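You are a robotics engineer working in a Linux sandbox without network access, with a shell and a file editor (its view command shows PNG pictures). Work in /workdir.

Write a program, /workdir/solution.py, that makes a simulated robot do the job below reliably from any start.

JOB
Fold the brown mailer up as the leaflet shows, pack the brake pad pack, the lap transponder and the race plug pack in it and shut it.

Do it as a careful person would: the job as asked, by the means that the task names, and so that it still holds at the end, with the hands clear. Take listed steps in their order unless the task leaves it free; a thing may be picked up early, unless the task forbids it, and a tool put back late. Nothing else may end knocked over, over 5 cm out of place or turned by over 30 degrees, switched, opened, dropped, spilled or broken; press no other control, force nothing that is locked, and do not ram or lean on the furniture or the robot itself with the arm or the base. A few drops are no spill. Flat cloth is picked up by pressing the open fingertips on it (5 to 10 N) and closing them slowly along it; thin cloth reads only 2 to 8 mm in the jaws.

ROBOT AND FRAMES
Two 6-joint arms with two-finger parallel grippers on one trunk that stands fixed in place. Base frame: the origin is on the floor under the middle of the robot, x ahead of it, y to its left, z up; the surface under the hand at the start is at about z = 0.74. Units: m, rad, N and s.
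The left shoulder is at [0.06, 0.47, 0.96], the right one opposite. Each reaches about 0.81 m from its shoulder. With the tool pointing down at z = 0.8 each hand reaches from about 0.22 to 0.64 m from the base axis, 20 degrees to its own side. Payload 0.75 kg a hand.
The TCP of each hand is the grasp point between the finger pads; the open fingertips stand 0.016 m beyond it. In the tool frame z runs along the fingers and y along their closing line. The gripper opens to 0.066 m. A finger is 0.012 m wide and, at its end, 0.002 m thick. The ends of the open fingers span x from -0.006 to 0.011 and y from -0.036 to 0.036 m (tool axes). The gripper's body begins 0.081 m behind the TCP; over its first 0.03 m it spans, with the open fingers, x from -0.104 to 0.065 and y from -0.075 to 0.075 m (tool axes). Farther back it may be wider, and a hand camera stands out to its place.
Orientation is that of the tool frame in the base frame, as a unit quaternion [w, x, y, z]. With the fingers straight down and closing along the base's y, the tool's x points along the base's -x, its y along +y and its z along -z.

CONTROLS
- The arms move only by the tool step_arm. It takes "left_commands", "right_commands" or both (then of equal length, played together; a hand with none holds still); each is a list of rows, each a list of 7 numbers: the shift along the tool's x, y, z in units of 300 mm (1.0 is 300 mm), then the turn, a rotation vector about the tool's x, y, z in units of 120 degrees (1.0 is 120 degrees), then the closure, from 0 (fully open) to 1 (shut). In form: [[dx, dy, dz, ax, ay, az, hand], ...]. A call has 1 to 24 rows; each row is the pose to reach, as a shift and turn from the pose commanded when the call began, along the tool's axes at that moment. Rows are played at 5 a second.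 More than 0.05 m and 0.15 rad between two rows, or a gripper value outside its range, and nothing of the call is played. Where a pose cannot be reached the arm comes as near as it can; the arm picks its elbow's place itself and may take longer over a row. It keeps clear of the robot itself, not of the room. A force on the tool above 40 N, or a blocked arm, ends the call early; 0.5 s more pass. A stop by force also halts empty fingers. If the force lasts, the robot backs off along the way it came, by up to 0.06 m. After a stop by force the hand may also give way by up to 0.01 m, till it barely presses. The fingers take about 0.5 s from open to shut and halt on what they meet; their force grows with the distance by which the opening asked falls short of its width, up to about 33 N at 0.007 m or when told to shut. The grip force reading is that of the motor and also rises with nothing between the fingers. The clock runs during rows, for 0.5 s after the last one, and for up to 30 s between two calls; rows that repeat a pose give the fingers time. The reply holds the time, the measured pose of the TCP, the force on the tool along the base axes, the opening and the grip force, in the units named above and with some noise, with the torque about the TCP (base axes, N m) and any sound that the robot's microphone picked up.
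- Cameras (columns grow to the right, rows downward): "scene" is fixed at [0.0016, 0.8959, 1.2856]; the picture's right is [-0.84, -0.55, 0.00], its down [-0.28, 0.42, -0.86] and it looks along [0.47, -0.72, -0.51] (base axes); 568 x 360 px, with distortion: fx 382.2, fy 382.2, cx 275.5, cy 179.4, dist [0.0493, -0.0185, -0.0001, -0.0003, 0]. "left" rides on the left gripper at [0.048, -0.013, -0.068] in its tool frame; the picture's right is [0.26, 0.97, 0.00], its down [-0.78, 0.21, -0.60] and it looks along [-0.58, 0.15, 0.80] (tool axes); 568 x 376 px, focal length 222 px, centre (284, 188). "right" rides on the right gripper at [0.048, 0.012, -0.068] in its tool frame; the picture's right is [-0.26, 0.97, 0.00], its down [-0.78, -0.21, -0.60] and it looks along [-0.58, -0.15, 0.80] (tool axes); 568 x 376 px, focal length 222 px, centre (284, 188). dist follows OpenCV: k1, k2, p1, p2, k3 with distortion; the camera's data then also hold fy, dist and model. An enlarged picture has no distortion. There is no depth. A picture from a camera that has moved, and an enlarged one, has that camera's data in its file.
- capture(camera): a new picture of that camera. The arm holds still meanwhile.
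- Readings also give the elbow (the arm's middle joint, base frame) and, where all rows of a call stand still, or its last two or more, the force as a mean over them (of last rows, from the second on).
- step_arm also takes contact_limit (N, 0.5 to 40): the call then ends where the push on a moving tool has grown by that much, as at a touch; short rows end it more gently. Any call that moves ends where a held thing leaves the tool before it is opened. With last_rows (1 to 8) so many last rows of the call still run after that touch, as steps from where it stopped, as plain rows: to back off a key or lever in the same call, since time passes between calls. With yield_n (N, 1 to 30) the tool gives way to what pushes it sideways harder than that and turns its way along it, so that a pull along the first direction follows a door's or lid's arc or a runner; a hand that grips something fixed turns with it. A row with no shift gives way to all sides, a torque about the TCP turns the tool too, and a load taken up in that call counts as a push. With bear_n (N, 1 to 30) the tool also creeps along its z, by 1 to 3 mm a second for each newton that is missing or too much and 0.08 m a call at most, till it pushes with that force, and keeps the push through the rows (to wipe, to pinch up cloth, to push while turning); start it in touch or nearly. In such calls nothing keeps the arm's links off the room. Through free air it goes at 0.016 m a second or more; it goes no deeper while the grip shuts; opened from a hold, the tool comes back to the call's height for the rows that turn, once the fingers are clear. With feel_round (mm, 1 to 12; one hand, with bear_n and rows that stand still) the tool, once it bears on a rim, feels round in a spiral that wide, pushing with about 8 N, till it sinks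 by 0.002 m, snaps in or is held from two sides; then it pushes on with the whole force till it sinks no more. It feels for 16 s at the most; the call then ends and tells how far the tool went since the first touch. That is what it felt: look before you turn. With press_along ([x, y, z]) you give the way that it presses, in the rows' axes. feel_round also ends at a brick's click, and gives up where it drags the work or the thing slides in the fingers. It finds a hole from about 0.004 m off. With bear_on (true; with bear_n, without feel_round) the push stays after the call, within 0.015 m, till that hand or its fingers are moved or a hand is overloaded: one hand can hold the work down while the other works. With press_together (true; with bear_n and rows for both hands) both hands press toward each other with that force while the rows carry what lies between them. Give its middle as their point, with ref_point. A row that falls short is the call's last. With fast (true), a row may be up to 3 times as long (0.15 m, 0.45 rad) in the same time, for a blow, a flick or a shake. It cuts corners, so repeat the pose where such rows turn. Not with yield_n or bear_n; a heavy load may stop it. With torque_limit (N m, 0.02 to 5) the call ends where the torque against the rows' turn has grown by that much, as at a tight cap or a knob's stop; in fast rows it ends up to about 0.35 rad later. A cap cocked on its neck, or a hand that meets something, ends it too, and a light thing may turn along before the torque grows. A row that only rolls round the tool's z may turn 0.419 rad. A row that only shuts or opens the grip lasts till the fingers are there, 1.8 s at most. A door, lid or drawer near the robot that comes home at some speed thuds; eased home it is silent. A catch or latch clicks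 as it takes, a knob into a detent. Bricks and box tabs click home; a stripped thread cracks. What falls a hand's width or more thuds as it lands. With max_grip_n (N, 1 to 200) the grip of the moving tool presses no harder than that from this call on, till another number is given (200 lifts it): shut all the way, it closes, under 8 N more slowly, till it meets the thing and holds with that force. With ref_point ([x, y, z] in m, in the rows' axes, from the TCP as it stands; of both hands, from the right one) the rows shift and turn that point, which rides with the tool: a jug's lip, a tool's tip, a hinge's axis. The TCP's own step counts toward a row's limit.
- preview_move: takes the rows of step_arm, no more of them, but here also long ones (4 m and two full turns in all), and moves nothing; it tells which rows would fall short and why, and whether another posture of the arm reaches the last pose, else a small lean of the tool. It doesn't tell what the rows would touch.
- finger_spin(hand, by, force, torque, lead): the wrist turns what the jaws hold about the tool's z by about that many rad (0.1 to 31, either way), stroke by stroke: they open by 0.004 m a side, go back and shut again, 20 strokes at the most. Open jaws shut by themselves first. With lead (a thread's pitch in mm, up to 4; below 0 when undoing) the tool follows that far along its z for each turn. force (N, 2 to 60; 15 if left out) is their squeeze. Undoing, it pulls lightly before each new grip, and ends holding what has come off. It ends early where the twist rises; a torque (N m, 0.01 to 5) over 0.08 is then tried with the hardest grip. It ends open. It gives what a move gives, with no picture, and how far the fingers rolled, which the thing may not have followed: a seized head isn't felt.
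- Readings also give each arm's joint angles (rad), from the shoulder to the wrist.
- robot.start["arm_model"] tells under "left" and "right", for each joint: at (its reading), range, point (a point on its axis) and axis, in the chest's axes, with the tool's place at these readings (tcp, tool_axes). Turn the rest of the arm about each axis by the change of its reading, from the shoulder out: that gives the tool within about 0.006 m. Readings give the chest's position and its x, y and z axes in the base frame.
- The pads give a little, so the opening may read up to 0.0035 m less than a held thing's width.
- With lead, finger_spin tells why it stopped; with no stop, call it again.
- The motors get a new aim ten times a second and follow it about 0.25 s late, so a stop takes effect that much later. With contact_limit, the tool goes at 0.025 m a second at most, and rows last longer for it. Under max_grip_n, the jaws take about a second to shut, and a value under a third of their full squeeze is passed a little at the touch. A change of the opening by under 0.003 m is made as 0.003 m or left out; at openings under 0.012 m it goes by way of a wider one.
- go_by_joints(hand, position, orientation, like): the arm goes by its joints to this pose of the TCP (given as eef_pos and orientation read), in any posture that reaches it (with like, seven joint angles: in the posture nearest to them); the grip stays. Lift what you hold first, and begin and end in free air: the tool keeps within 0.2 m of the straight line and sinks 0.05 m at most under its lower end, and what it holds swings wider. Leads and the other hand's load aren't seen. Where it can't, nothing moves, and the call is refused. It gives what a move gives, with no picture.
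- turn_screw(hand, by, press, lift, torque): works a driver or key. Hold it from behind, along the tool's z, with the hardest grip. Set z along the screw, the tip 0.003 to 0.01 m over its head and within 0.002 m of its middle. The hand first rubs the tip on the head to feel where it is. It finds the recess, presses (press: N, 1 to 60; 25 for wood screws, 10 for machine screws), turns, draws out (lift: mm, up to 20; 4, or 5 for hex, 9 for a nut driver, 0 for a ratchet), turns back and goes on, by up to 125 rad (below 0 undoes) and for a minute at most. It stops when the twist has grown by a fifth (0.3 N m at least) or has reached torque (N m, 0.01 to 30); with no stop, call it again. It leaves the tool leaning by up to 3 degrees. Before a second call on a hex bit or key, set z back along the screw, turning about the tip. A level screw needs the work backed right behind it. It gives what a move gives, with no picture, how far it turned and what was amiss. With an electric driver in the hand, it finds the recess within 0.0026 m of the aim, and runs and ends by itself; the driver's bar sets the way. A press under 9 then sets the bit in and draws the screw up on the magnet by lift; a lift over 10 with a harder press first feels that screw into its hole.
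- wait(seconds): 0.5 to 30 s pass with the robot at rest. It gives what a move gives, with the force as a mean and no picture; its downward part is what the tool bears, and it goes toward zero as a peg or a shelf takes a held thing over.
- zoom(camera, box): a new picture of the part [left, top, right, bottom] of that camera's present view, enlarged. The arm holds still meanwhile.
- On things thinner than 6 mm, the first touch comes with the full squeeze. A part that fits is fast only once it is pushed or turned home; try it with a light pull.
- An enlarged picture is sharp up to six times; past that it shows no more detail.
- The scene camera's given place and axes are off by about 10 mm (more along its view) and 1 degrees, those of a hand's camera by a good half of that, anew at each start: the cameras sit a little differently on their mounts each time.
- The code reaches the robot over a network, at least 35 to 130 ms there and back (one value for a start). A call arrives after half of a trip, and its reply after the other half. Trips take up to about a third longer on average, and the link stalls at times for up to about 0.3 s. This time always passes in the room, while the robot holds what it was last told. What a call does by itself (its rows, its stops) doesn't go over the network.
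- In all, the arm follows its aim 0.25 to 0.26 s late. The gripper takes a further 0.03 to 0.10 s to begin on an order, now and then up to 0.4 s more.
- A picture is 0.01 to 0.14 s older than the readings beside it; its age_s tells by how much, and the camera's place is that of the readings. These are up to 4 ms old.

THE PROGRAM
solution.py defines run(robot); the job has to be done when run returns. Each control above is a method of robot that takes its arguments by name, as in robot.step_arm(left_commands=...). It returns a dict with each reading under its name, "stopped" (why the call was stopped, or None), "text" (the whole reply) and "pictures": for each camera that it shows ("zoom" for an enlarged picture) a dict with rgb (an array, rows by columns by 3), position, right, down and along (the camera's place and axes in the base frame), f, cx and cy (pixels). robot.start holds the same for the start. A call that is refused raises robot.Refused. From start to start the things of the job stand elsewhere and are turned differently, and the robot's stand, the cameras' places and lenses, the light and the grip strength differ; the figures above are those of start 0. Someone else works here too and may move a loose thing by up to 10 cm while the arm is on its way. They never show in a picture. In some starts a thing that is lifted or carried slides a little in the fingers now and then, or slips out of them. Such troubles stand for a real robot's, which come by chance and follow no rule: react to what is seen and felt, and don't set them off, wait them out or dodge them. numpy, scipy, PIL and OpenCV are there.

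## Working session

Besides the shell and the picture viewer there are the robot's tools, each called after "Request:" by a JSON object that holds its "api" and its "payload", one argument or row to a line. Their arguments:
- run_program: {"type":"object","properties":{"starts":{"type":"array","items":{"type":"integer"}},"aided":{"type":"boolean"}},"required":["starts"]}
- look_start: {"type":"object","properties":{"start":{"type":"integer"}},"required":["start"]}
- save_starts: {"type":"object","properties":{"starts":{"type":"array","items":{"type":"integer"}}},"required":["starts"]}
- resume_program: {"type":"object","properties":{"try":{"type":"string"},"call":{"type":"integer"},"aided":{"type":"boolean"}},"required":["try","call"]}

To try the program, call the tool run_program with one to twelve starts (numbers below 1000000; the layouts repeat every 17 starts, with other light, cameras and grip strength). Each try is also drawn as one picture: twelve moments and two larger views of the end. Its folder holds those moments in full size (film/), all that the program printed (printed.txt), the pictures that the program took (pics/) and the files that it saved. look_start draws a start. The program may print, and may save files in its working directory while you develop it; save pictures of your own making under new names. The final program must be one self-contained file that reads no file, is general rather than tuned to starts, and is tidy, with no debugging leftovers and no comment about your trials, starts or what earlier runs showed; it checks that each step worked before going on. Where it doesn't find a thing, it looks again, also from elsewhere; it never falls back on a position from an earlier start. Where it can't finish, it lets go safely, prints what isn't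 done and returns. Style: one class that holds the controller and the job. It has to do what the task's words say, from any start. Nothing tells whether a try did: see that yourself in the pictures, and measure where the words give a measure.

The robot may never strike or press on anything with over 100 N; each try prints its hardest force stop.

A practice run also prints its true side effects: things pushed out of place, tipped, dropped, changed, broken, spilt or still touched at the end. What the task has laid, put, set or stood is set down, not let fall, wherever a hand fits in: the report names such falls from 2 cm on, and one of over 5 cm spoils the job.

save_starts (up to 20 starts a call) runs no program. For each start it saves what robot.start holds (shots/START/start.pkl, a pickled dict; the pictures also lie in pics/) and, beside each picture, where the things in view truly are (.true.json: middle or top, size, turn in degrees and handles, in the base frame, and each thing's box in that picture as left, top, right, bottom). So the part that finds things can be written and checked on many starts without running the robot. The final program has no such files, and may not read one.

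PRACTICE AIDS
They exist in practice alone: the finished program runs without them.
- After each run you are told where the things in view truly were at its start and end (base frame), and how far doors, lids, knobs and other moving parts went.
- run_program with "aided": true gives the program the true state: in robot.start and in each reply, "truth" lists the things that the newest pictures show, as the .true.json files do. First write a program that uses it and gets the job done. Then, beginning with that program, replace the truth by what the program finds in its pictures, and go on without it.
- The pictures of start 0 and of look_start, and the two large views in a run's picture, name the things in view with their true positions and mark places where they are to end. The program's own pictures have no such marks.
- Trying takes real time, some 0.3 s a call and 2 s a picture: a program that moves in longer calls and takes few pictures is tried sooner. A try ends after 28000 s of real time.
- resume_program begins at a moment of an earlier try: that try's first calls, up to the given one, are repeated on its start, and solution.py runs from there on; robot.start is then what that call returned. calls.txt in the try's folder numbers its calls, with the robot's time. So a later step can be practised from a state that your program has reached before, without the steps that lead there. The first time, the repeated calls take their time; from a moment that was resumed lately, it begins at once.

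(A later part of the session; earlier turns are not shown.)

```bash
cd /workdir && cat dev/p4_moves.py dev/p9_dev.py dev/build.py dev/lib.py
```

```text
    # ---------------------------------------------------------------- moves on the mailer

    def tool(self, hand, inward=0.0, back=0.0, spin=0.0):
        """Tool axes for fingers that slant inwards and towards the lid.

        Without spin the jaws close along v and the camera is on the hand's own side; spin turns the camera
        from there towards the front.
        """
        side = SIDE[hand]
        inward, back, spin = np.radians([inward, back, spin])
        return rz(self.place[2]) @ rx(back) @ ry(side * inward) @ rz(-side * spin) @ np.diag([side, -side, -1.0])

    @staticmethod
    def toe(axes, gap, finger=None):
        """From the middle between the fingertips to the lowest tip: of both, or of the one that lies towards `finger`."""
        side = 0.0 if finger is None else np.sign(axes[:, 1] @ finger)
        across = side * gap / 2 if side else -np.clip(axes[2, 1] / 0.03, -1, 1) * (gap / 2 + 0.002)
        return axes @ [-0.005 * np.clip(axes[2, 0] / 0.1, -1, 1), across, 0]

    def on(self, hand, panel, point):
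        """Where a point of the flat blank now is, with u counted towards this hand's side."""
        shift, axes = panel_frames(self.angles, self.base)[panel]
        return self.at(*(shift + axes @ (np.array(point, float) * [SIDE[hand], 1, 1])))

    def facing(self, hand, panel, vector):
        """A direction on the flat blank as it now lies on a panel."""
        return rz(self.place[2]) @ panel_frames(self.angles, self.base)[panel][1] @ (np.array(vector, float) * [SIDE[hand], 1, 1])

    def swing(self, hand, panel, point, angles, axes, gap, finger=None, push=None, to_point=None, to_axes=None, step=6.0):
        """Rows that keep a fingertip on a point of a panel while its creases fold to these angles."""
        before = dict(self.angles)
        count = int(np.ceil(max(abs(angles[name] - before[name]) for name in angles) / step))
        point, rows = np.array(point, float), []
        slide = 0 if to_point is None else to_point - point
        roll = np.zeros(3) if to_axes is None else turn_vector(axes.T @ to_axes)
        for s in np.arange(1, count + 1) / count:
            self.angles.update({name: before[name] + s * (angle - before[name]) for name, angle in angles.items()})
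            now = axes @ turn(roll * s)
            rows.append((self.on(hand, panel, point + s * slide) - self.toe(now, gap, finger), now, 1 - gap / FULL_OPEN,
                         None if push is None else self.facing(hand, panel, push)))
        return rows

    def against(self, hand, panel, point, axes, gap=0.0, finger=None):
        """The fingertips' place when a finger, or the shut pair, lies against a panel's outer face with its tip at `point`."""
        side = 0.0 if finger is None else np.sign(axes[:, 1] @ finger)
        s = np.linspace(0, 1, 80)[:, None]
        flanks = np.vstack([(1 - s) * [x0, sign * y0, 0] + s * [x1, sign * y1, -51] for x0, x1 in ((-5.5, -22), (4.5, 19))
                            for y0, y1 in ((0, 5), (2, 26)) for sign in ((side,) if side else (-1, 1))])
        flat = np.array([SIDE[hand] * point[0], point[1], 0]) + flanks @ axes.T @ rz(self.place[2]) @ panel_frames(self.angles, self.base)[panel][1]
        outline = cv2.convexHull(np.array(PANELS[panel][3], np.float32))
        over = [cv2.pointPolygonTest(outline, (p[0], p[1]), False) >= 0 for p in flat]
        return self.on(hand, panel, (*point, -flat[over, 2].max())) - axes[:, 1] * side * gap / 2

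    def sweep(self, hand, panel, creases, stops, finger=None, step=5.0):
        """Rows that push a panel round creases. A stop is their angles, the tip's point, the tool's slants, gap and force."""
        creases = [creases] if isinstance(creases, str) else creases
        rows, stops = [], [np.hstack(stop).astype(float) for stop in stops]
        for first, last in zip(stops[:1] + stops, stops):
            change = np.split(last - first, [-7, -5, -2])
            count = int(np.ceil(max(abs(change[0]).sum() / step, np.linalg.norm(change[1]) / 10, np.linalg.norm(change[2]) / 6,
                                    abs(change[3][0]) / 0.008, 1)))
            for *angles, u, v, inward, back, spin, gap, force in np.linspace(first, last, count + 1)[1:]:
                self.angles.update(zip(creases, angles))
                axes = self.tool(hand, inward, back, spin)
                rows.append((self.against(hand, panel, (u, v), axes, gap, finger), axes, 1 - gap / FULL_OPEN,
                             self.facing(hand, panel, (0, 0, force))))
                self.trace(rows[-1])
        return rows

    def reach_goal(self, hand, within=0.0012, most=8.0, tries=5):
        """Presses on against a light resistance until the fingertips are at their goal."""
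        tip, axes = self.goal[hand]
        push = np.zeros(3)
        for _ in range(tries):
            miss = tip - self.tip(hand)[0]
            if np.linalg.norm(miss) < within:
                break
            tcp, _, points, hinges = chain(hand, self.joints(hand))
            jacobian = np.cross(hinges, tcp + axes @ TIP - points).T
            push += 0.8 * np.linalg.solve(jacobian / STIFFNESS @ jacobian.T, miss)
            push *= min(1.0, most / np.linalg.norm(push))
            self.play(**{hand: [(tip, axes, self.closure[hand], push.copy())] * 2})
        return push

    def hold(self, hand, u, v, axes, gap, force=HOLD, height=25, w=CARD):
        """Pins the card to the table with the fingertips."""
        tip = self.spot(hand, u, v, w) - self.toe(axes, gap)
        self.play(**{hand: self.route(hand, [dict(tip=tip + UP * height / 1000, axes=axes, gap=gap), dict(tip=tip + UP * 0.006, speed=0.08),
                                             dict(tip=tip, speed=0.03)] + [dict(push=-UP * force * s) for s in (0.3, 0.6, 1, 1)])})

    def lift_off(self, hand, height=25):
        self.play(**{hand: self.route(hand, [dict(), dict(), dict(tip=self.goal[hand][0] + UP * height / 1000, speed=0.08)])})

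    def braced(self, hand, rows, force=HOLD):
        """Runs the rows of one hand while the other pins the card and takes up their push."""
        other = OTHER[hand]
        brace = [(*self.goal[other], self.closure[other], -UP * force - (0 if r[3] is None else r[3] * [0.9, 0.9, 0])) for r in rows]
        self.play(**{hand: rows, other: brace})

    def raise_edge(self, hand, panel, edge, way, axes, gap, crease, angle, rest, force=11.0):
        """Leans a fingertip against the cut edge of a flat panel and carries that edge up by friction."""
        along = self.towards(hand, *way, 0)
        touch = self.on(hand, panel, (*edge, 0)) - self.toe(axes, gap, -along)
        clear = touch - along * 0.008
        self.play(**{hand: self.route(hand, [dict(tip=clear + UP * 0.025, axes=axes, gap=gap), dict(tip=clear + UP * 0.005, speed=0.07)])})
        self.settle(hand)
        self.play(**{hand: self.route(hand, [dict(tip=clear, speed=0.025), dict(push=-2 * UP), dict(tip=touch, speed=0.015, push=-2 * UP)])})
        self.braced(hand, self.route(hand, [dict(push=along * force * s - 2 * UP) for s in (0.25, 0.5, 0.75, 1, 1)]))
        shift, rows = (self.tip(hand)[0] - touch) * [1, 1, 0], []
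        for to, step in ((0.6, 0.3), (2, 0.7), (5, 1.5), (angle, 2.5)):
            rows += self.swing(hand, panel, (*edge, 0), {crease: to}, axes, gap, -along, push=np.r_[way, 0] * force, step=step)
        self.braced(hand, [(r[0] + shift, *r[1:]) for r in rows])
        self.say("raised", cams=(hand,))
        rows = self.swing(hand, panel, (*edge, 0), {crease: rest}, axes, gap, -along, push=np.r_[way, 0] * force, step=4)
        self.braced(hand, [(r[0] + shift, *r[1:3], r[3] * s) for r, s in zip(rows, np.linspace(0.8, 0, len(rows)))])
        self.move(hand, self.goal[hand][0] - self.facing(hand, panel, (*way, 0)) * 0.012, speed=0.04)

    def hop(self, hand, place, slants):
        """Goes by the joints to a place beside the mailer; the spin may be more than half a turn away."""
        tip = self.spot(hand, *place)
        near = solve_joints(hand, tip, self.tool(hand, *slants[:2]), np.array([0, 0.3, 1.5, 0, 1, 0]))
        if near[4] < 0:
            near = wrap(near + [0, 0, 0, np.pi, -2 * near[4], np.pi])
        near[5] += SIDE[hand] * np.radians(slants[2])
        self.jump(hand, tip, self.tool(hand, *slants), near)

    def park(self, *hands):
        """Takes hands to their places beside the mailer, from where their cameras overlook it."""
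        self.play(free=True, **{h: self.line(h, self.spot(h, *PARK[0]), self.tool(h, *PARK[1]), FULL_OPEN) for h in hands})
    # dev helpers
    def trouble(self, text):
        print("TROUBLE", " | ".join(l for l in text.split("\n") if not l.startswith(("left_", "right_", "chest", "left joints", "right joints"))))
    def truth(self, reply=None):
        reply = self.seen if reply is None else reply
        return {t["name"].replace("brown mailer ", ""): t for t in reply.get("truth") or []}
    def say(self, label="", cams=("scene",), half=0.16, centre=(0, 20, 30)):
        d = {}
        for c in cams:
            if c == "scene":
                v = self.view_of("scene", self.scene0)
                px, z = project(v, self.at(*centre)); h = half * v["f"] / z / 1.5
                H, W = v["image"].shape[:2]
                self.look("scene", [max(px[0] - 1.58 * h, 0), max(px[1] - h, 0), min(px[0] + 1.58 * h, W), min(px[1] + h, H)])
            else:
                self.look(c)
            d.update(self.truth())
        s = " ".join("%s=%.1f" % ("".join(w[0] for w in n.split()).upper() if " " in n else n, t["now"]) for n, t in sorted(d.items()) if "now" in t and abs(t["now"] - self.__dict__.setdefault("told", {}).get(n, 0)) > .6 and not self.told.update({n: t["now"]}))
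        m = d.get("brown mailer")
        if m: s += " | M %s %s t%s" % (self.local(np.array(m["centre"])).round(0), round(m["yaw"] - np.degrees(self.place[2]), 1), m["tilt"])
        self.dump()
        print("[%s t=%.0f #%d]" % (label, self.reading["time"], self.robot.n), s, "|", " ".join("%s %s/%s" % (h[0], self.local(self.tip(h)[0]).round(1), (self.local(self.tip(h)[0]) - self.local(self.goal[h][0])).round(1)) for h in HANDS if self.tip(h)[0][2] < .9))
        return d
    def trace(self, row): pass
    def wait(self, t): self.reading = self.robot.wait(seconds=t)
    def fix(self, d):
        m = d.get("brown mailer")
        if m and m["tilt"] < 2: self.place = np.r_[np.array(m["centre"][:2]) - [.001, -.0005], np.radians(m["yaw"] + .7)]
        for n, t in d.items():
            k = n.replace(" wall", "").replace("lid wing", "wing").replace(" flap", "")
            if "now" in t and k in self.angles: self.angles[k] = t["now"]
    def where(self, label, *hands):
        print("  ", label, " ".join("%s %s/%s g%.1f F%s" % (h[0], self.local(self.tip(h)[0]).round(1), (self.local(self.tip(h)[0]) - self.local(self.goal[h][0])).round(1), self.reading[h + "_gripper_width"] * 1000, (np.array(self.reading[h + "_force"]) @ rz(self.place[2])).round(0)) for h in hands), *[k for k in self.reading if not k.startswith(("left", "right", "chest", "time", "stopped", "text", "pictures", "truth"))])
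    def dump(self, name=None):
        import pickle
        d = {k: v for k, v in self.__dict__.items() if k not in ("robot", "seen", "views")}
        d["calls"] = self.robot.n; d["reading"] = {k: v for k, v in self.reading.items() if k != "pictures"}
        d["scene0"] = dict(self.scene0, rgb=np.zeros((360, 568, 3), "u1")[:self.scene0["rgb"].shape[0]])
        import zlib
        open("s%d.pkl" % self.robot.n, "wb").write(zlib.compress(pickle.dumps(d)))

class Counting:
    def __init__(self, robot, n=0):
        self.r, self.n, self.start, self.Refused = robot, n, robot.start, robot.Refused
    def __getattr__(self, name):
        def call(**kw):
            self.n += 1
            return getattr(self.r, name)(**kw)
        return call
np.set_printoptions(precision=4, suppress=True, linewidth=200)
"""build.py exp.py [state.pkl [calls]] -> solution.py (dev build)"""
import sys,glob,pickle,base64,zlib
src=''.join(open(f).read() for f in sorted(glob.glob('/workdir/dev/p[0-9]_*.py')))
if len(sys.argv)>2:
    raw=open(sys.argv[2],'rb').read()
    st=pickle.loads(raw if raw[0]==128 else zlib.decompress(raw))
    if len(sys.argv)>3: st['calls']=int(sys.argv[3])
    st['reading']={k:v for k,v in st['reading'].items() if k!='pictures'}
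    if 'scene0' in st:
        import numpy as np
        st['scene0']=dict(st['scene0'],rgb=np.zeros_like(st['scene0']['rgb']))
    src+='\nSTATE=%r\n'%base64.b64encode(zlib.compress(pickle.dumps(st)))
    src+='''
def resumed(robot):
    import pickle,base64,zlib
    s=Packer(robot); s.__dict__.update(pickle.loads(zlib.decompress(base64.b64decode(STATE)))); s.robot=Counting(robot,s.calls); return s
'''
if len(sys.argv)>1: src+='\n'+open(sys.argv[1]).read()
open('/workdir/solution.py','w').write(src)
import glob,pickle,json
exec(''.join(open(f).read() for f in sorted(glob.glob('/workdir/dev/p[0-9]_*.py'))))
class Fake:
    Refused=Exception
    def __init__(s,start): s.start=start
def shot(n): return pickle.load(open(f'/workdir/shots/{n}/start.pkl','rb'))
def true0(n):
    d={}
    for c in ['scene','left','right']:
        for t in json.load(open(f'/workdir/shots/{n}/pics/000_{c}.true.json'))['things']: d[t['name']]=t
    return d
def save(f,im): cv2.imwrite(f,np.ascontiguousarray(np.clip(im,0,255).astype('u1')[...,::-1]))
def tile(ims,n):
    h=max(i.shape[0] for i in ims);w=max(i.shape[1] for i in ims); W=np.zeros((h*((len(ims)+n-1)//n),w*n,3),'u1')
    for k,i in enumerate(ims): W[k//n*h:k//n*h+i.shape[0],k%n*w:k%n*w+i.shape[1]]=np.clip(i,0,255)
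    return W
def load(f):
    import zlib
    raw=open(f,'rb').read(); return pickle.loads(raw if raw[0]==128 else zlib.decompress(raw))
```

```bash
cd /workdir && for f in e6 e10 e11 e13 e14 e15 e16; do echo "#### $f"; cat dev/$f.py; done
```

```text
#### e6
L,R='left','right'
def front(s):
    A=s.tool(R,0,15,0); H=s.tool(L,35,0,0)
    s.play(left=s.line(L,s.spot(L,15,92,60),H,gap=.03),right=s.line(R,s.spot(R,10,-88,45),A,gap=.066))
    s.hold(L,0,92,H,.03)
    s.base='back'
    s.raise_edge(R,'front',(0,-103.7),(0,1),A,.066,'back',34,10)
    s.say('floor up',cams=(R,))
    B=s.tool(R,0,25,0); f=s.towards(R,0,-1,0); gap=.066; U=22
    toe=s.toe(B,gap,f)
    s.play(right=s.route(R,[dict(tip=s.spot(R,0,-113.5,25)-s.toe(A,.066,f),speed=.08),dict(tip=s.spot(R,U,-113.5,8)-toe,axes=B,gap=gap),dict(tip=s.spot(R,U,-113,2)-toe,speed=.05),dict(tip=s.spot(R,U,-106.5,1.5)-toe,speed=.04)]))
    s.lift_off(L,35); s.base='floor'; s.angles['front']=9
    s.hold(L,34,17,s.tool(L,41,0,0),.03)
    s.say('held',cams=(R,))
    st=[(9,(U,-104.5),(0,25,0),gap,4),(30,(U,-102),(6,23,0),gap,4),(70,(U,-100),(18,20,0),gap,3)]
    s.braced(R,s.sweep(R,'front','front',st,f,4)); s.wait(3); s.say('70',cams=(R,))
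    low=(28,(U,-102),(14,23,0),gap,0)
    s.braced(R,s.sweep(R,'front','front',[st[-1],low],f,7))
    s.lift_off(L,15); s.hold(L,33,39,s.tool(L,33,0,0),.025,height=15)
    s.fix(s.say('reheld',cams=(R,)))
    st=[low,(70,(U,-100),(16,25,2),.06,4),(100,(U,-100),(16,31,12),.04,4.5),(125,(U,-100),(16,35,18),.028,5),(152,(U,-100),(16,38,23),.018,5)]
    rows=s.sweep(R,'front','front',st,f)
    for a,b in ((0,15),(15,20),(20,99)): s.braced(R,rows[a:b]); s.say('seg',cams=(R,))
    s.wait(6)
    s.say('152',cams=(R,))
    s.braced(R,s.sweep(R,'front','front',[(*k[:4],k[4]*x) for k,x in zip(st[:0:-1],(1,.7,.2,0))],f,7))
    s.angles['front']=88
    s.fix(s.say('front',cams=(R,)))
    s.play(right=s.line(R,s.goal[R][0]+UP*.05))
def back(s):
    s.lift_off(L,80); W=(46,12,0); P=(60,238); H=s.tool(R,28,0,0)
    s.play(left=s.line(L,s.spot(L,90,205,80),s.tool(L,*W),gap=0),right=s.line(R,s.spot(R,20,-8,90),H,gap=.02))
    s.hold(R,0,-10,H,.02,force=8)
    d=s.towards(R,0,-.024,0); s.move(R,s.goal[R][0]+d,speed=.03,push=-8*UP+d*100); s.place[:2]+=d[:2]
    s.play(right=s.route(R,[dict(push=-UP*HOLD*k) for k in (.5,.8,1,1)]))
    s.fix(s.say('hold',cams=(L,)))
    low=s.spot(L,66,238,3)-s.toe(s.tool(L,*W),0)
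    s.play(left=s.route(L,[dict(tip=low+s.towards(L,.015,0,.005)),dict(tip=low,speed=.04)]))
    s.say('under',cams=(L,))
    V=(55,0,0); mid=(72,(58,232),V,0,1); low=(33,(58,234),V,0,0)
    s.braced(L,s.sweep(L,'tuck','back',[(7,(64,238),W,0,0),(14,P,W,0,.5),(25,P,W,0,1),(45,(58,234),V,0,1),mid],step=3)); s.wait(4)
    s.say('72',cams=(L,'scene'))
    s.braced(L,s.sweep(L,'tuck','back',[mid,low]))
    s.lift_off(R,75)
    s.move(R,s.spot(R,195,15,60),s.tool(R,32,0,0),gap=.06)
    s.hold(R,198,15,s.tool(R,32,0,0),.06)
    s.fix(s.say('reheld',cams=(L,)))
    st=[low,(76,(58,232),V,0,1),(120,(50,230),(45,-10,0),0,1),(144,(30,224),(22,0,0),0,1)]
    s.braced(L,s.sweep(L,'tuck','back',st,step=4))
    press=[(144,(30,210),(22,0,0),0,1),(146,(20,150),(22,0,0),0,2.5),(150,(10,120),(22,0,0),0,4)]
    s.braced(L,s.sweep(L,'lid','back',press)+s.sweep(L,'back','back',[(150,(10,112),(22,0,0),0,4),(151,(10,106),(22,0,0),0,7)])); s.wait(6)
    s.say('151',cams=(L,R,'scene'))
    s.braced(L,s.sweep(L,'lid','back',press[::-1])+s.sweep(L,'tuck','back',st[:0:-1]))
    s.angles['back']=88
    s.fix(s.say('back',cams=(L,'scene')))
#### e10
def ears(s,h):
    o=OTHER[h]; word=h+' '; H=s.tool(o,32,0,0)
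    s.move(o,s.spot(o,175,0,70),H,.06); s.hold(o,162,0,H,.06)
    s.fix(s.say('held',cams=(h,)))
    for name,sg,hs,T,top in ((word+'front ear',-1,(16,14,12),((48,-10,-22),(32,4,-53),(28,-13,-78)),156),(word+'back ear',1,(23,15,12),((52,-14,235),(45,1,265),(44,20,288)),158)):
        P=[(121,sg*(54+k)) for k in hs]; a=s.angles[name]
        st=[(a-13,P[0],T[0],0,0),(a+8,P[0],T[0],0,1.5),(90,P[1],T[1],0,1.7),(top,P[2],T[2],0,2)]
        s.angles[name]=a-13; A=s.tool(h,*T[0]); first=s.against(h,name,P[0],A); s.angles[name]=a
        if sg>0: s.hop(h,ASIDE,T[0])
        out=first+s.towards(h,.03,0,.015)
        s.play(**{h:s.route(h,[dict(tip=out+s.towards(h,.04,0,.05),axes=A,gap=0),dict(tip=out),dict(tip=first,speed=.06)])})
        s.braced(h,s.sweep(h,name,name,st[:3],step=6)); s.say(name+' 90',cams=(h,o))
        s.braced(h,s.sweep(h,name,name,st[2:],step=6)); s.wait(6); s.say(name+' over',cams=(h,o))
        s.braced(h,s.sweep(h,name,name,[st[-1],(76,P[1],T[1],0,0)],step=8)); s.angles[name]=90
        s.move(h,s.goal[h][0]+s.towards(h,.06,0,.04))
        s.move(h,s.spot(h,*ASIDE),gap=.066); s.hop(h,*PARK)
        s.fix(s.say(name,cams=(h,)))
    s.lift_off(o,60); s.park(o)
#### e11
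def nudge(s,h):
    a=s.angles['front']; T=(25,5,0)
    st=[(a-16,(55,-97),T,0,0),(92,(55,-97),T,0,1)]
    rows=s.sweep(h,'front','front',st)
    s.play(**{h:s.route(h,[dict(tip=rows[0][0]+s.towards(h,.03,0,.05),axes=rows[0][1],gap=0),dict(tip=rows[0][0],speed=.08)])})
    s.braced(h,rows+rows[-1:]+rows[::-2]); s.angles['front']=87
    s.move(h,s.goal[h][0]+s.towards(h,.08,0,.07))
    T=(55,0,0); w=h+' wing'; a=s.angles['back']
    rows=s.sweep(h,w,'back',[(a-9,(112,176),T,0,0),(87.5-.55*s.angles['lid'],(112,176),T,0,.3)],step=2)
    s.play(**{h:s.route(h,[dict(tip=s.spot(h,170,0,130),axes=rows[0][1]),dict(tip=rows[0][0]+s.towards(h,.045,0,.01)),dict(tip=rows[0][0],speed=.08)])})
    s.braced(h,rows+rows[-1:]+rows[::-2])
    s.move(h,s.goal[h][0]+s.towards(h,.06,0,.01)); s.park(h)
def side(s,h,first):
    o=OTHER[h]; w=h+' '; H=s.tool(o,10,18,-86); V=-8
    s.move(o,s.spot(o,60,-35,110),H,0); s.move(o,s.spot(o,42,-24,60)); s.hold(o,33,V,H,0)
    if first: nudge(s,h)
    s.fix(s.say('held',cams=(h,'scene')))
    A=s.tool(h,15,0,90)
    s.raise_edge(h,w+'inner',(210.5,V),(-1,0),A,.066,w+'top',58,20)
    s.move(h,s.goal[h][0]+UP*.04)
    s.angles[w+'top']=s.angles[w+'inner']=9
    s.fix(s.say('bent',cams=(h,)))
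    s.dump('bent')
def roll(s,h):
    o=OTHER[h]; w=h+' '; V=-6; C=[w+n for n in ('outer','top','inner')]; I=w+'inner'; out=s.towards(h,1,0,0)
    T=(45,0,90); A=s.tool(h,*T); toe=s.toe(A,.066,out)
    s.play(**{h:s.route(h,[dict(tip=s.spot(h,222,V,25)-toe,axes=A,gap=.066),dict(tip=s.spot(h,220,V,6)-toe,speed=.06),dict(tip=s.spot(h,219,V,1.4)-toe,speed=.025),dict(push=-2*UP),dict(tip=s.spot(h,203,V,1.4)-toe,speed=.03,push=-2*UP)])})
    s.say('under',cams=(h,))
    st=[((1,1,7),(201,V),T,.066,1),((10,6,15),(197,V),T,.066,1.4),((48,6,18),(194,V),T,.066,1.4)]
    s.braced(h,s.sweep(h,I,C,st,out)); s.wait(2); s.say('48',cams=(h,'scene'))
    s.braced(h,s.sweep(h,I,C,[st[-1],((12,0,5),(196,V),T,.066,0)],out,8))
    s.angles.update(zip(C,(20,2,8)))
    s.move(h,s.goal[h][0]+out*.04)
    s.fix(s.say('rest',cams=(h,'scene')))
    a=[s.angles[n] for n in C]
    st=[((a[0]-8,*a[1:]),(197,V),(47,0,0),0,0),((45,6,18),(192,V),(48,0,0),0,1.4),((90,8,20),(190,V),(38,8,-22),0,1.6),((90,62,23),(187,V),(38,11,-31),0,3.5)]
    rows=s.sweep(h,I,C,st[:3])
    s.play(**{h:s.route(h,[dict(tip=rows[0][0]+out*.035+UP*.012,axes=rows[0][1],gap=0),dict(tip=rows[0][0],speed=.06)])})
    s.braced(h,rows); s.say('up',cams=(h,'scene'))
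    s.braced(h,s.sweep(h,I,C,st[2:])); s.wait(2); s.say('over',cams=(h,'scene'))
    s.lift_off(o,10); s.move(o,s.spot(o,50,-12,62),s.tool(o,32,12,-70)); s.move(o,s.spot(o,120,-30,100)); s.park(o)
    s.say('free',cams=(o,'scene'))
    s.dump('over')
    P=(-6,12,-90); st=[st[-1],((90,65,23),(192,V),P,0,3.5),((90,65,23),(192,V),P,.066,3.5),((90,88,25),(192,V),P,.062,3.5),((90,90,45),(192,V),P,.038,3.5),((90,90,70),(194,V),P,.024,2)]
    s.play(**{h:s.sweep(h,I,C,st[:2])})
    s.play(**{h:s.sweep(h,I,C,st[1:3],-out)}); s.say('opened',cams=(o,'scene'))
    for k in (2,3,4):
        s.play(**{h:[(*r[:3],r[3]*UP) for r in s.sweep(h,I,C,st[k:k+2],-out)]}); s.say('down',cams=(o,'scene'))
    s.move(h,s.spot(h,85,V,18),gap=.008); s.where('near',h)
    s.grip(h,0,rows=4); s.where('pinch',h); s.trouble(s.reading['text']); s.say('pinched',cams=(o,'scene'))
    s.angles.update(zip(C,(90,90,90)))
    s.grip(h,.035); s.say('let go',cams=(o,'scene'))
    s.move(h,s.goal[h][0]-s.goal[h][1][:,2]*.07); s.park(h); s.fix(s.say('side',cams=(h,o))); s.dump('side')
def job(s):
    roll(s,'right')
def run(robot):
    s=resumed(robot); job(s)
#### e13
L,R='left','right'
def side(s,h):
    o=OTHER[h]; w=h+' '; H=s.tool(o,10,18,-86); V=-8; C=[w+n for n in ('outer','top','inner')]; I=w+'inner'; out=s.towards(h,1,0,0)
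    s.move(o,s.spot(o,60,-35,110),H,0); s.move(o,s.spot(o,42,-24,60)); s.hold(o,33,V,H,0)
    s.fix(s.say('held',cams=(h,)))
    A=s.tool(h,15,0,90)
    s.raise_edge(h,I,(210.5,V),(-1,0),A,.066,I,40,12,force=13)
    s.move(h,s.goal[h][0]+UP*.02)
    s.angles[I]=9
    s.fix(s.say('bent',cams=(h,)))
    V=-6
    T=(45,0,90); A=s.tool(h,*T); toe=s.toe(A,.066,out)
    s.play(**{h:s.route(h,[dict(tip=s.spot(h,222,V,25)-toe,axes=A,gap=.066),dict(tip=s.spot(h,220,V,6)-toe,speed=.06),dict(tip=s.spot(h,219,V,2.4)-toe,speed=.025),dict(tip=s.spot(h,203,V,2.4)-toe,speed=.03,push=-2*out)])})
    s.say('under',cams=(h,))
    st=[((1,1,7),(201,V),T,.066,1),((10,6,15),(197,V),T,.066,1.4),((48,6,18),(194,V),T,.066,1.4)]
    s.braced(h,s.sweep(h,I,C,st,out)); s.wait(2); s.say('48',cams=(h,))
    s.braced(h,s.sweep(h,I,C,[st[-1],((12,0,5),(196,V),T,.066,0)],out,8))
    s.angles.update(zip(C,(20,2,8)))
    s.move(h,s.goal[h][0]+out*.04)
    s.fix(s.say('rest',cams=(h,)))
    a=[s.angles[n] for n in C]
    st=[((a[0]-8,*a[1:]),(197,V),(47,0,0),0,0),((45,6,18),(192,V),(48,0,0),0,1.4),((90,8,20),(190,V),(38,8,-22),0,1.6),((90,62,23),(187,V),(38,11,-31),0,3.5)]
    rows=s.sweep(h,I,C,st[:3])
    s.play(**{h:s.route(h,[dict(tip=rows[0][0]+out*.035+UP*.012,axes=rows[0][1],gap=0),dict(tip=rows[0][0],speed=.06)])})
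    s.braced(h,rows)
    s.braced(h,s.sweep(h,I,C,st[2:])); s.say('over',cams=(h,))
    s.lift_off(o,10); s.move(o,s.spot(o,50,-12,72),s.tool(o,32,12,-70)); s.move(o,s.spot(o,120,-30,100)); s.park(o)
    s.say('free',cams=(o,))
    P=(-6,12,-90); st=[((90,62,23),(187,V),(38,11,-31),0,3.5),((90,65,23),(192,V),P,0,3.5),((90,65,23),(192,V),P,.066,3.5),((90,88,25),(192,V),P,.062,3.5),((90,90,45),(192,V),P,.042,3.5),((90,90,62),(198,V),(-3,12,-90),.032,2)]
    s.play(**{h:s.sweep(h,I,C,st[:2])})
    s.play(**{h:s.sweep(h,I,C,st[1:3],-out)})
    s.play(**{h:[(*r[:3],r[3]*UP) for r in s.sweep(h,I,C,st[2:],-out)]}); s.say('down',cams=(o,))
    s.move(h,s.spot(h,75,V,28),s.tool(h,0,12,-90),speed=.02); s.say('eased',cams=(o,))
    s.play(**{h:s.route(h,[dict(tip=s.spot(h,89.5-g/2,V,28),gap=g/1000) for g in (26,20,14,7,7,7)])}); s.where('pinch',h); s.say('pinch',cams=(o,))
    for f in (14,20):
        s.play(**{h:[(*s.goal[h],s.closure[h],-UP*f)]*3}); s.where('push %d'%f,h); s.trouble(s.reading['text'])
    s.angles.update(zip(C,(90,80,99)))
    s.move(h,s.tip(h)[0])
    s.grip(h,.035); s.say('let go',cams=(o,))
    s.move(h,s.goal[h][0]-s.goal[h][1][:,2]*.08); s.park(h); s.fix(s.say('side',cams=(h,o,'scene'))); s.dump('box')
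def job(s):
    side(s,'left')
def run(robot):
    s=resumed(robot); job(s)
#### e14
L,R='left','right'
def pack(s,h,name,u):
    t=s.known[name]; c=np.array(t['centre']); width=t['size'][1]; V=5
    best=None
    for az in (t['yaw'],t['yaw']+180):
        A=lean(az,23,180); tip=np.r_[c[:2],TABLE+.008]
        q=solve_joints(h,tip,A,np.array([0,.3,1.5,0,1,0]))
        if q is not None and (best is None or abs(q[5])<abs(best[0][5])): best=(q,A)
    q,A=best
    s.jump(h,tip+UP*.09,A,q); s.move(h,tip+UP*.03,gap=min(width+.024,.066),free=True); s.settle(h); s.say('above',cams=(h,))
    s.move(h,tip,speed=.05); s.grip(h,0,squeeze=14,rows=7); s.where('gripped',h)
    s.move(h,tip+UP*.12); s.where('lifted',h); s.say('lifted',cams=(h,))
    s.hop(h,(170,-40,125),(0,23,-90)); A=s.goal[h][1]
    s.move(h,s.at(u,V,95),free=True); s.settle(h); s.say('over',cams=(h,OTHER[h]))
    s.play(**{h:s.route(h,[dict(tip=s.at(u,V,20),speed=.08),dict(tip=s.at(u,V,10),speed=.03)])}); s.where('down',h)
def out(s,h):
    s.move(h,s.goal[h][0]+UP*.09); s.park(h); d=s.say('packed',cams=(h,OTHER[h],'scene')); s.fix(d)
    for n in ('brake pad pack','lap transponder','race plug pack'):
        if n in d: print('   ',n,s.local(np.array(d[n]['centre'])).round(0),d[n]['yaw'],d[n]['tilt'])
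def job(s):
    V=5
    s.known={'brake pad pack':dict(centre=[.498,.306],yaw=74,size=[.075,.05]),'lap transponder':dict(centre=[.56,-.348],yaw=84,size=[.058,.042]),'race plug pack':dict(centre=[.412,-.36],yaw=53,size=[.085,.024])}
    pack(s,L,'brake pad pack',-26); s.grip(L,.057); out(s,L)
    pack(s,R,'lap transponder',31)
    s.play(squeeze=200,right=s.route(R,[dict(tip=s.at(53-g/2,V,11),gap=g/1000) for g in (46,50,54,58,62,66,66)])); s.where('spread',R)
    s.move(R,s.at(18,V,32),speed=.06); s.say('spread',cams=(R,L))
    s.play(right=s.route(R,[dict(tip=s.at(-4,V,32),gap=0,speed=.03),dict(tip=s.at(-4,V,11),speed=.06)]+[dict(tip=s.at(c,V,11),gap=g/1000) for c,g in ((-4,6),(-4,12),(-3,18),(-1,22),(1,26),(3,30),(5,34),(5,34))])); s.where('spread',R)
    out(s,R)
    pack(s,R,'race plug pack',4); s.grip(R,.031); out(s,R)
def run(robot):
    s=resumed(robot); job(s)
#### e15
L,R='left','right'
def pinched(s,h,panel,point,slant,gap=0):
    z=s.facing(h,panel,(-np.sin(np.radians(slant)),-np.cos(np.radians(slant)),0)); y=s.facing(h,panel,(0,0,SIDE[h]))
    return s.on(h,panel,(*point,CARD/2)),np.c_[np.cross(y,z),y,z],1-gap/FULL_OPEN,None
def bend(s,grips,angles):
    before=dict(s.angles); n=int(np.ceil(max(abs(a-before[k]) for k,a in angles.items())/5)); rows={h:[] for h in grips}
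    for f in np.arange(1,n+1)/n:
        s.angles.update({k:before[k]+f*(a-before[k]) for k,a in angles.items()})
        for h in grips: rows[h].append(pinched(s,h,*grips[h])); s.trace(rows[h][-1])
    s.play(**rows)
def take(s,grips,back):
    rows={}
    for h in grips:
        tip,A,_,_=pinched(s,h,*grips[h])
        rows[h]=s.route(h,[dict(tip=tip-A[:,2]*back,axes=A,gap=.04),dict(tip=tip,speed=.08)]+[dict(gap=0)]*4)
    s.play(squeeze=200,**rows)
def leave(s,hands,back):
    s.play(**{h:s.route(h,[dict(gap=.04)]*3+[dict(tip=s.goal[h][0]-s.goal[h][1][:,2]*back)]) for h in hands})
def wings(s):
    G={h:(h+' wing',(92,172),27) for h in HANDS}; W=[h+' wing' for h in HANDS]
    s.play(**{h:s.line(h,s.spot(h,160,20,180),s.tool(h,27,4,0)) for h in HANDS})
    take(s,G,.05); s.where('pinch',L,R); s.say('pinched')
    bend(s,G,dict(zip(W,(0,100)))); s.wait(4); s.say('R100')
    bend(s,G,dict(zip(W,(25,42)))); bend(s,G,dict(zip(W,(100,42)))); s.wait(4); s.say('L100')
    bend(s,G,dict.fromkeys(W,48)); leave(s,HANDS,.05); s.fix(s.say('bent',cams=('scene',L,R)))
    T=(58,4,0); P=(112.3,176)
    st=lambda a,f:(a,P,T,.0055+.035*np.sin(np.radians(a)),f)
    S=[st(32,0),st(50,1),st(65,2),st(90,3),st(115,3),st(135,3),st(154,2)]
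    S[0]=(*S[0][:3],.035,0)
    rows={h:s.sweep(h,h+' wing',h+' wing',S[:4],s.towards(h,0,-1,0)) for h in HANDS}
    s.angles.update(dict.fromkeys(W,52))
    s.play(**{h:s.route(h,[dict(tip=r[0][0]-r[0][1][:,2]*.05+UP*.025,axes=r[0][1],gap=.035),dict(tip=r[0][0]-r[0][1][:,2]*.03),dict(tip=r[0][0],speed=.07)]) for h,r in rows.items()})
    s.play(**rows); s.say('90',cams=('scene',L,R))
    s.play(**{h:s.sweep(h,h+' wing',h+' wing',S[3:],s.towards(h,0,-1,0)) for h in HANDS}); s.wait(6); s.where('over',L,R); s.say('154',cams=('scene',L,R))
    s.play(**{h:s.sweep(h,h+' wing',h+' wing',[(*k[:4],0) for k in S[:1:-1]],s.towards(h,0,-1,0),8) for h in HANDS}); s.angles.update(dict.fromkeys(W,90))
    leave(s,HANDS,.06); s.park(L,R); s.fix(s.say('wings',cams=('scene',L,R)))
def shut(s):
    s.hop(L,(200,-10,130),(25,-5,180))
    H=s.tool(L,38,0,180); s.hold(L,91.5,-22,H,.044,force=22,w=61); s.fix(s.say('held',cams=(R,L)))
    G={R:('tuck',(30,231),18)}
    s.move(R,s.spot(R,120,10,245))
    take(s,G,.052); s.say('pinched')
    bend(s,G,dict(tuck=105,lid=-16)); s.wait(4); s.say('105')
    bend(s,G,dict(tuck=55,lid=5)); leave(s,[R],.052); s.fix(s.say('tuck',cams=('scene',R)))
    f=s.towards(R,0,-1,0); P=(18,249); C=['lid','tuck']; T=(18,10,0)
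    a,t=s.angles['lid'],s.angles['tuck']
    st=[((a,t-20),P,(18,4,0),.066,0),((a+3,t+5),P,(18,4,0),.066,1),((20,90),P,(18,4,0),.066,2.5),((48,112),P,T,.066,3),((60,112),P,T,.066,3),((70,103),P,T,.066,2)]
    rows=s.sweep(R,'tuck',C,st[:4],f); s.angles.update(lid=a,tuck=t)
    s.play(right=s.route(R,[dict(tip=rows[0][0]+UP*.035,axes=rows[0][1],gap=.066),dict(tip=rows[0][0],speed=.07)]))
    s.braced(R,rows,22); s.say('48',cams=('scene',L,R))
    s.braced(R,s.sweep(R,'tuck',C,st[3:],f,3),22); s.say('70',cams=('scene',L,R))
    s.move(R,s.goal[R][0]+s.towards(R,0,-.012,.004),speed=.04); s.move(R,s.goal[R][0]+UP*.045); s.fix(s.say('released',cams=('scene',L,R)))
    T=(28,0,0); st=[((55,),(10,200),T,0,0),((70,),(10,200),T,0,2),((91,),(10,200),T,0,5)]
    rows=s.sweep(R,'lid','lid',st,step=3); s.move(R,*rows[0][:2],gap=0)
    s.braced(R,rows,22); s.wait(4); s.trouble(s.reading['text']); s.say('pressed',cams=('scene',))
    s.lift_off(R,50); s.lift_off(L,30); s.park(L,R); s.wait(5); s.say('shut',cams=('scene',L,R))
def job(s):
    shut(s)
def run(robot):
    s=resumed(robot); job(s)
#### e16
L,R='left','right'
def roof(s,h,stops):
    rows=[]
    for a,b in zip(stops[:1]+stops,stops):
        for lid,tuck,off,r,fa,fb in np.linspace(a,b,int(np.abs(np.subtract(a,b))@[1/2.5,1/6,.3,0,0,0])+2)[1:]:
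            s.angles.update(lid=lid,tuck=tuck)
            A,B=s.on(h,'lid',(8,190,-off)),s.on(h,'tuck',(8,217.3+r,0)); d=s.local(A)-s.local(B)
            axes=s.tool(h,22,np.degrees(np.arctan2(d[2],d[1])),0)
            rows.append(((A+B)/2-axes[:,0]*.005,axes,max(1-np.linalg.norm(d)/66,0),s.facing(h,'tuck',(0,0,fb))+s.facing(h,'lid',(0,0,fa)))); s.trace(rows[-1])
    return rows
def job(s):
    st=[(38,70,5,39,0,1.5),(41,90,5,39,0,2),(44,116,4,39,0,3),(50,114,0,39,.5,2.8),(62,110,0,39,2,2.3),(70,102,0,30,4,1.5),(78,90,0,19,4,0),(80,20,0,22,4,0),(91,-15,0,22,6,0)]
    s.braced(R,roof(s,R,st[:5]),22); s.say('62',cams=(L,))
    s.braced(R,roof(s,R,st[4:6]),22); s.say('70',cams=(L,))
    s.braced(R,roof(s,R,st[5:7]),22); s.say('78',cams=(L,R))
    s.braced(R,roof(s,R,st[6:]),22); s.wait(4); s.trouble(s.reading['text']); s.say('pressed',cams=(L,R)); s.angles['tuck']=90
    s.lift_off(R,50); s.lift_off(L,30); s.park(R); s.move(L,s.spot(L,200,-10,130)); s.hop(L,*PARK); s.wait(20); s.say('shut',cams=('scene',L,R))
def run(robot):
    s=resumed(robot); job(s)
```

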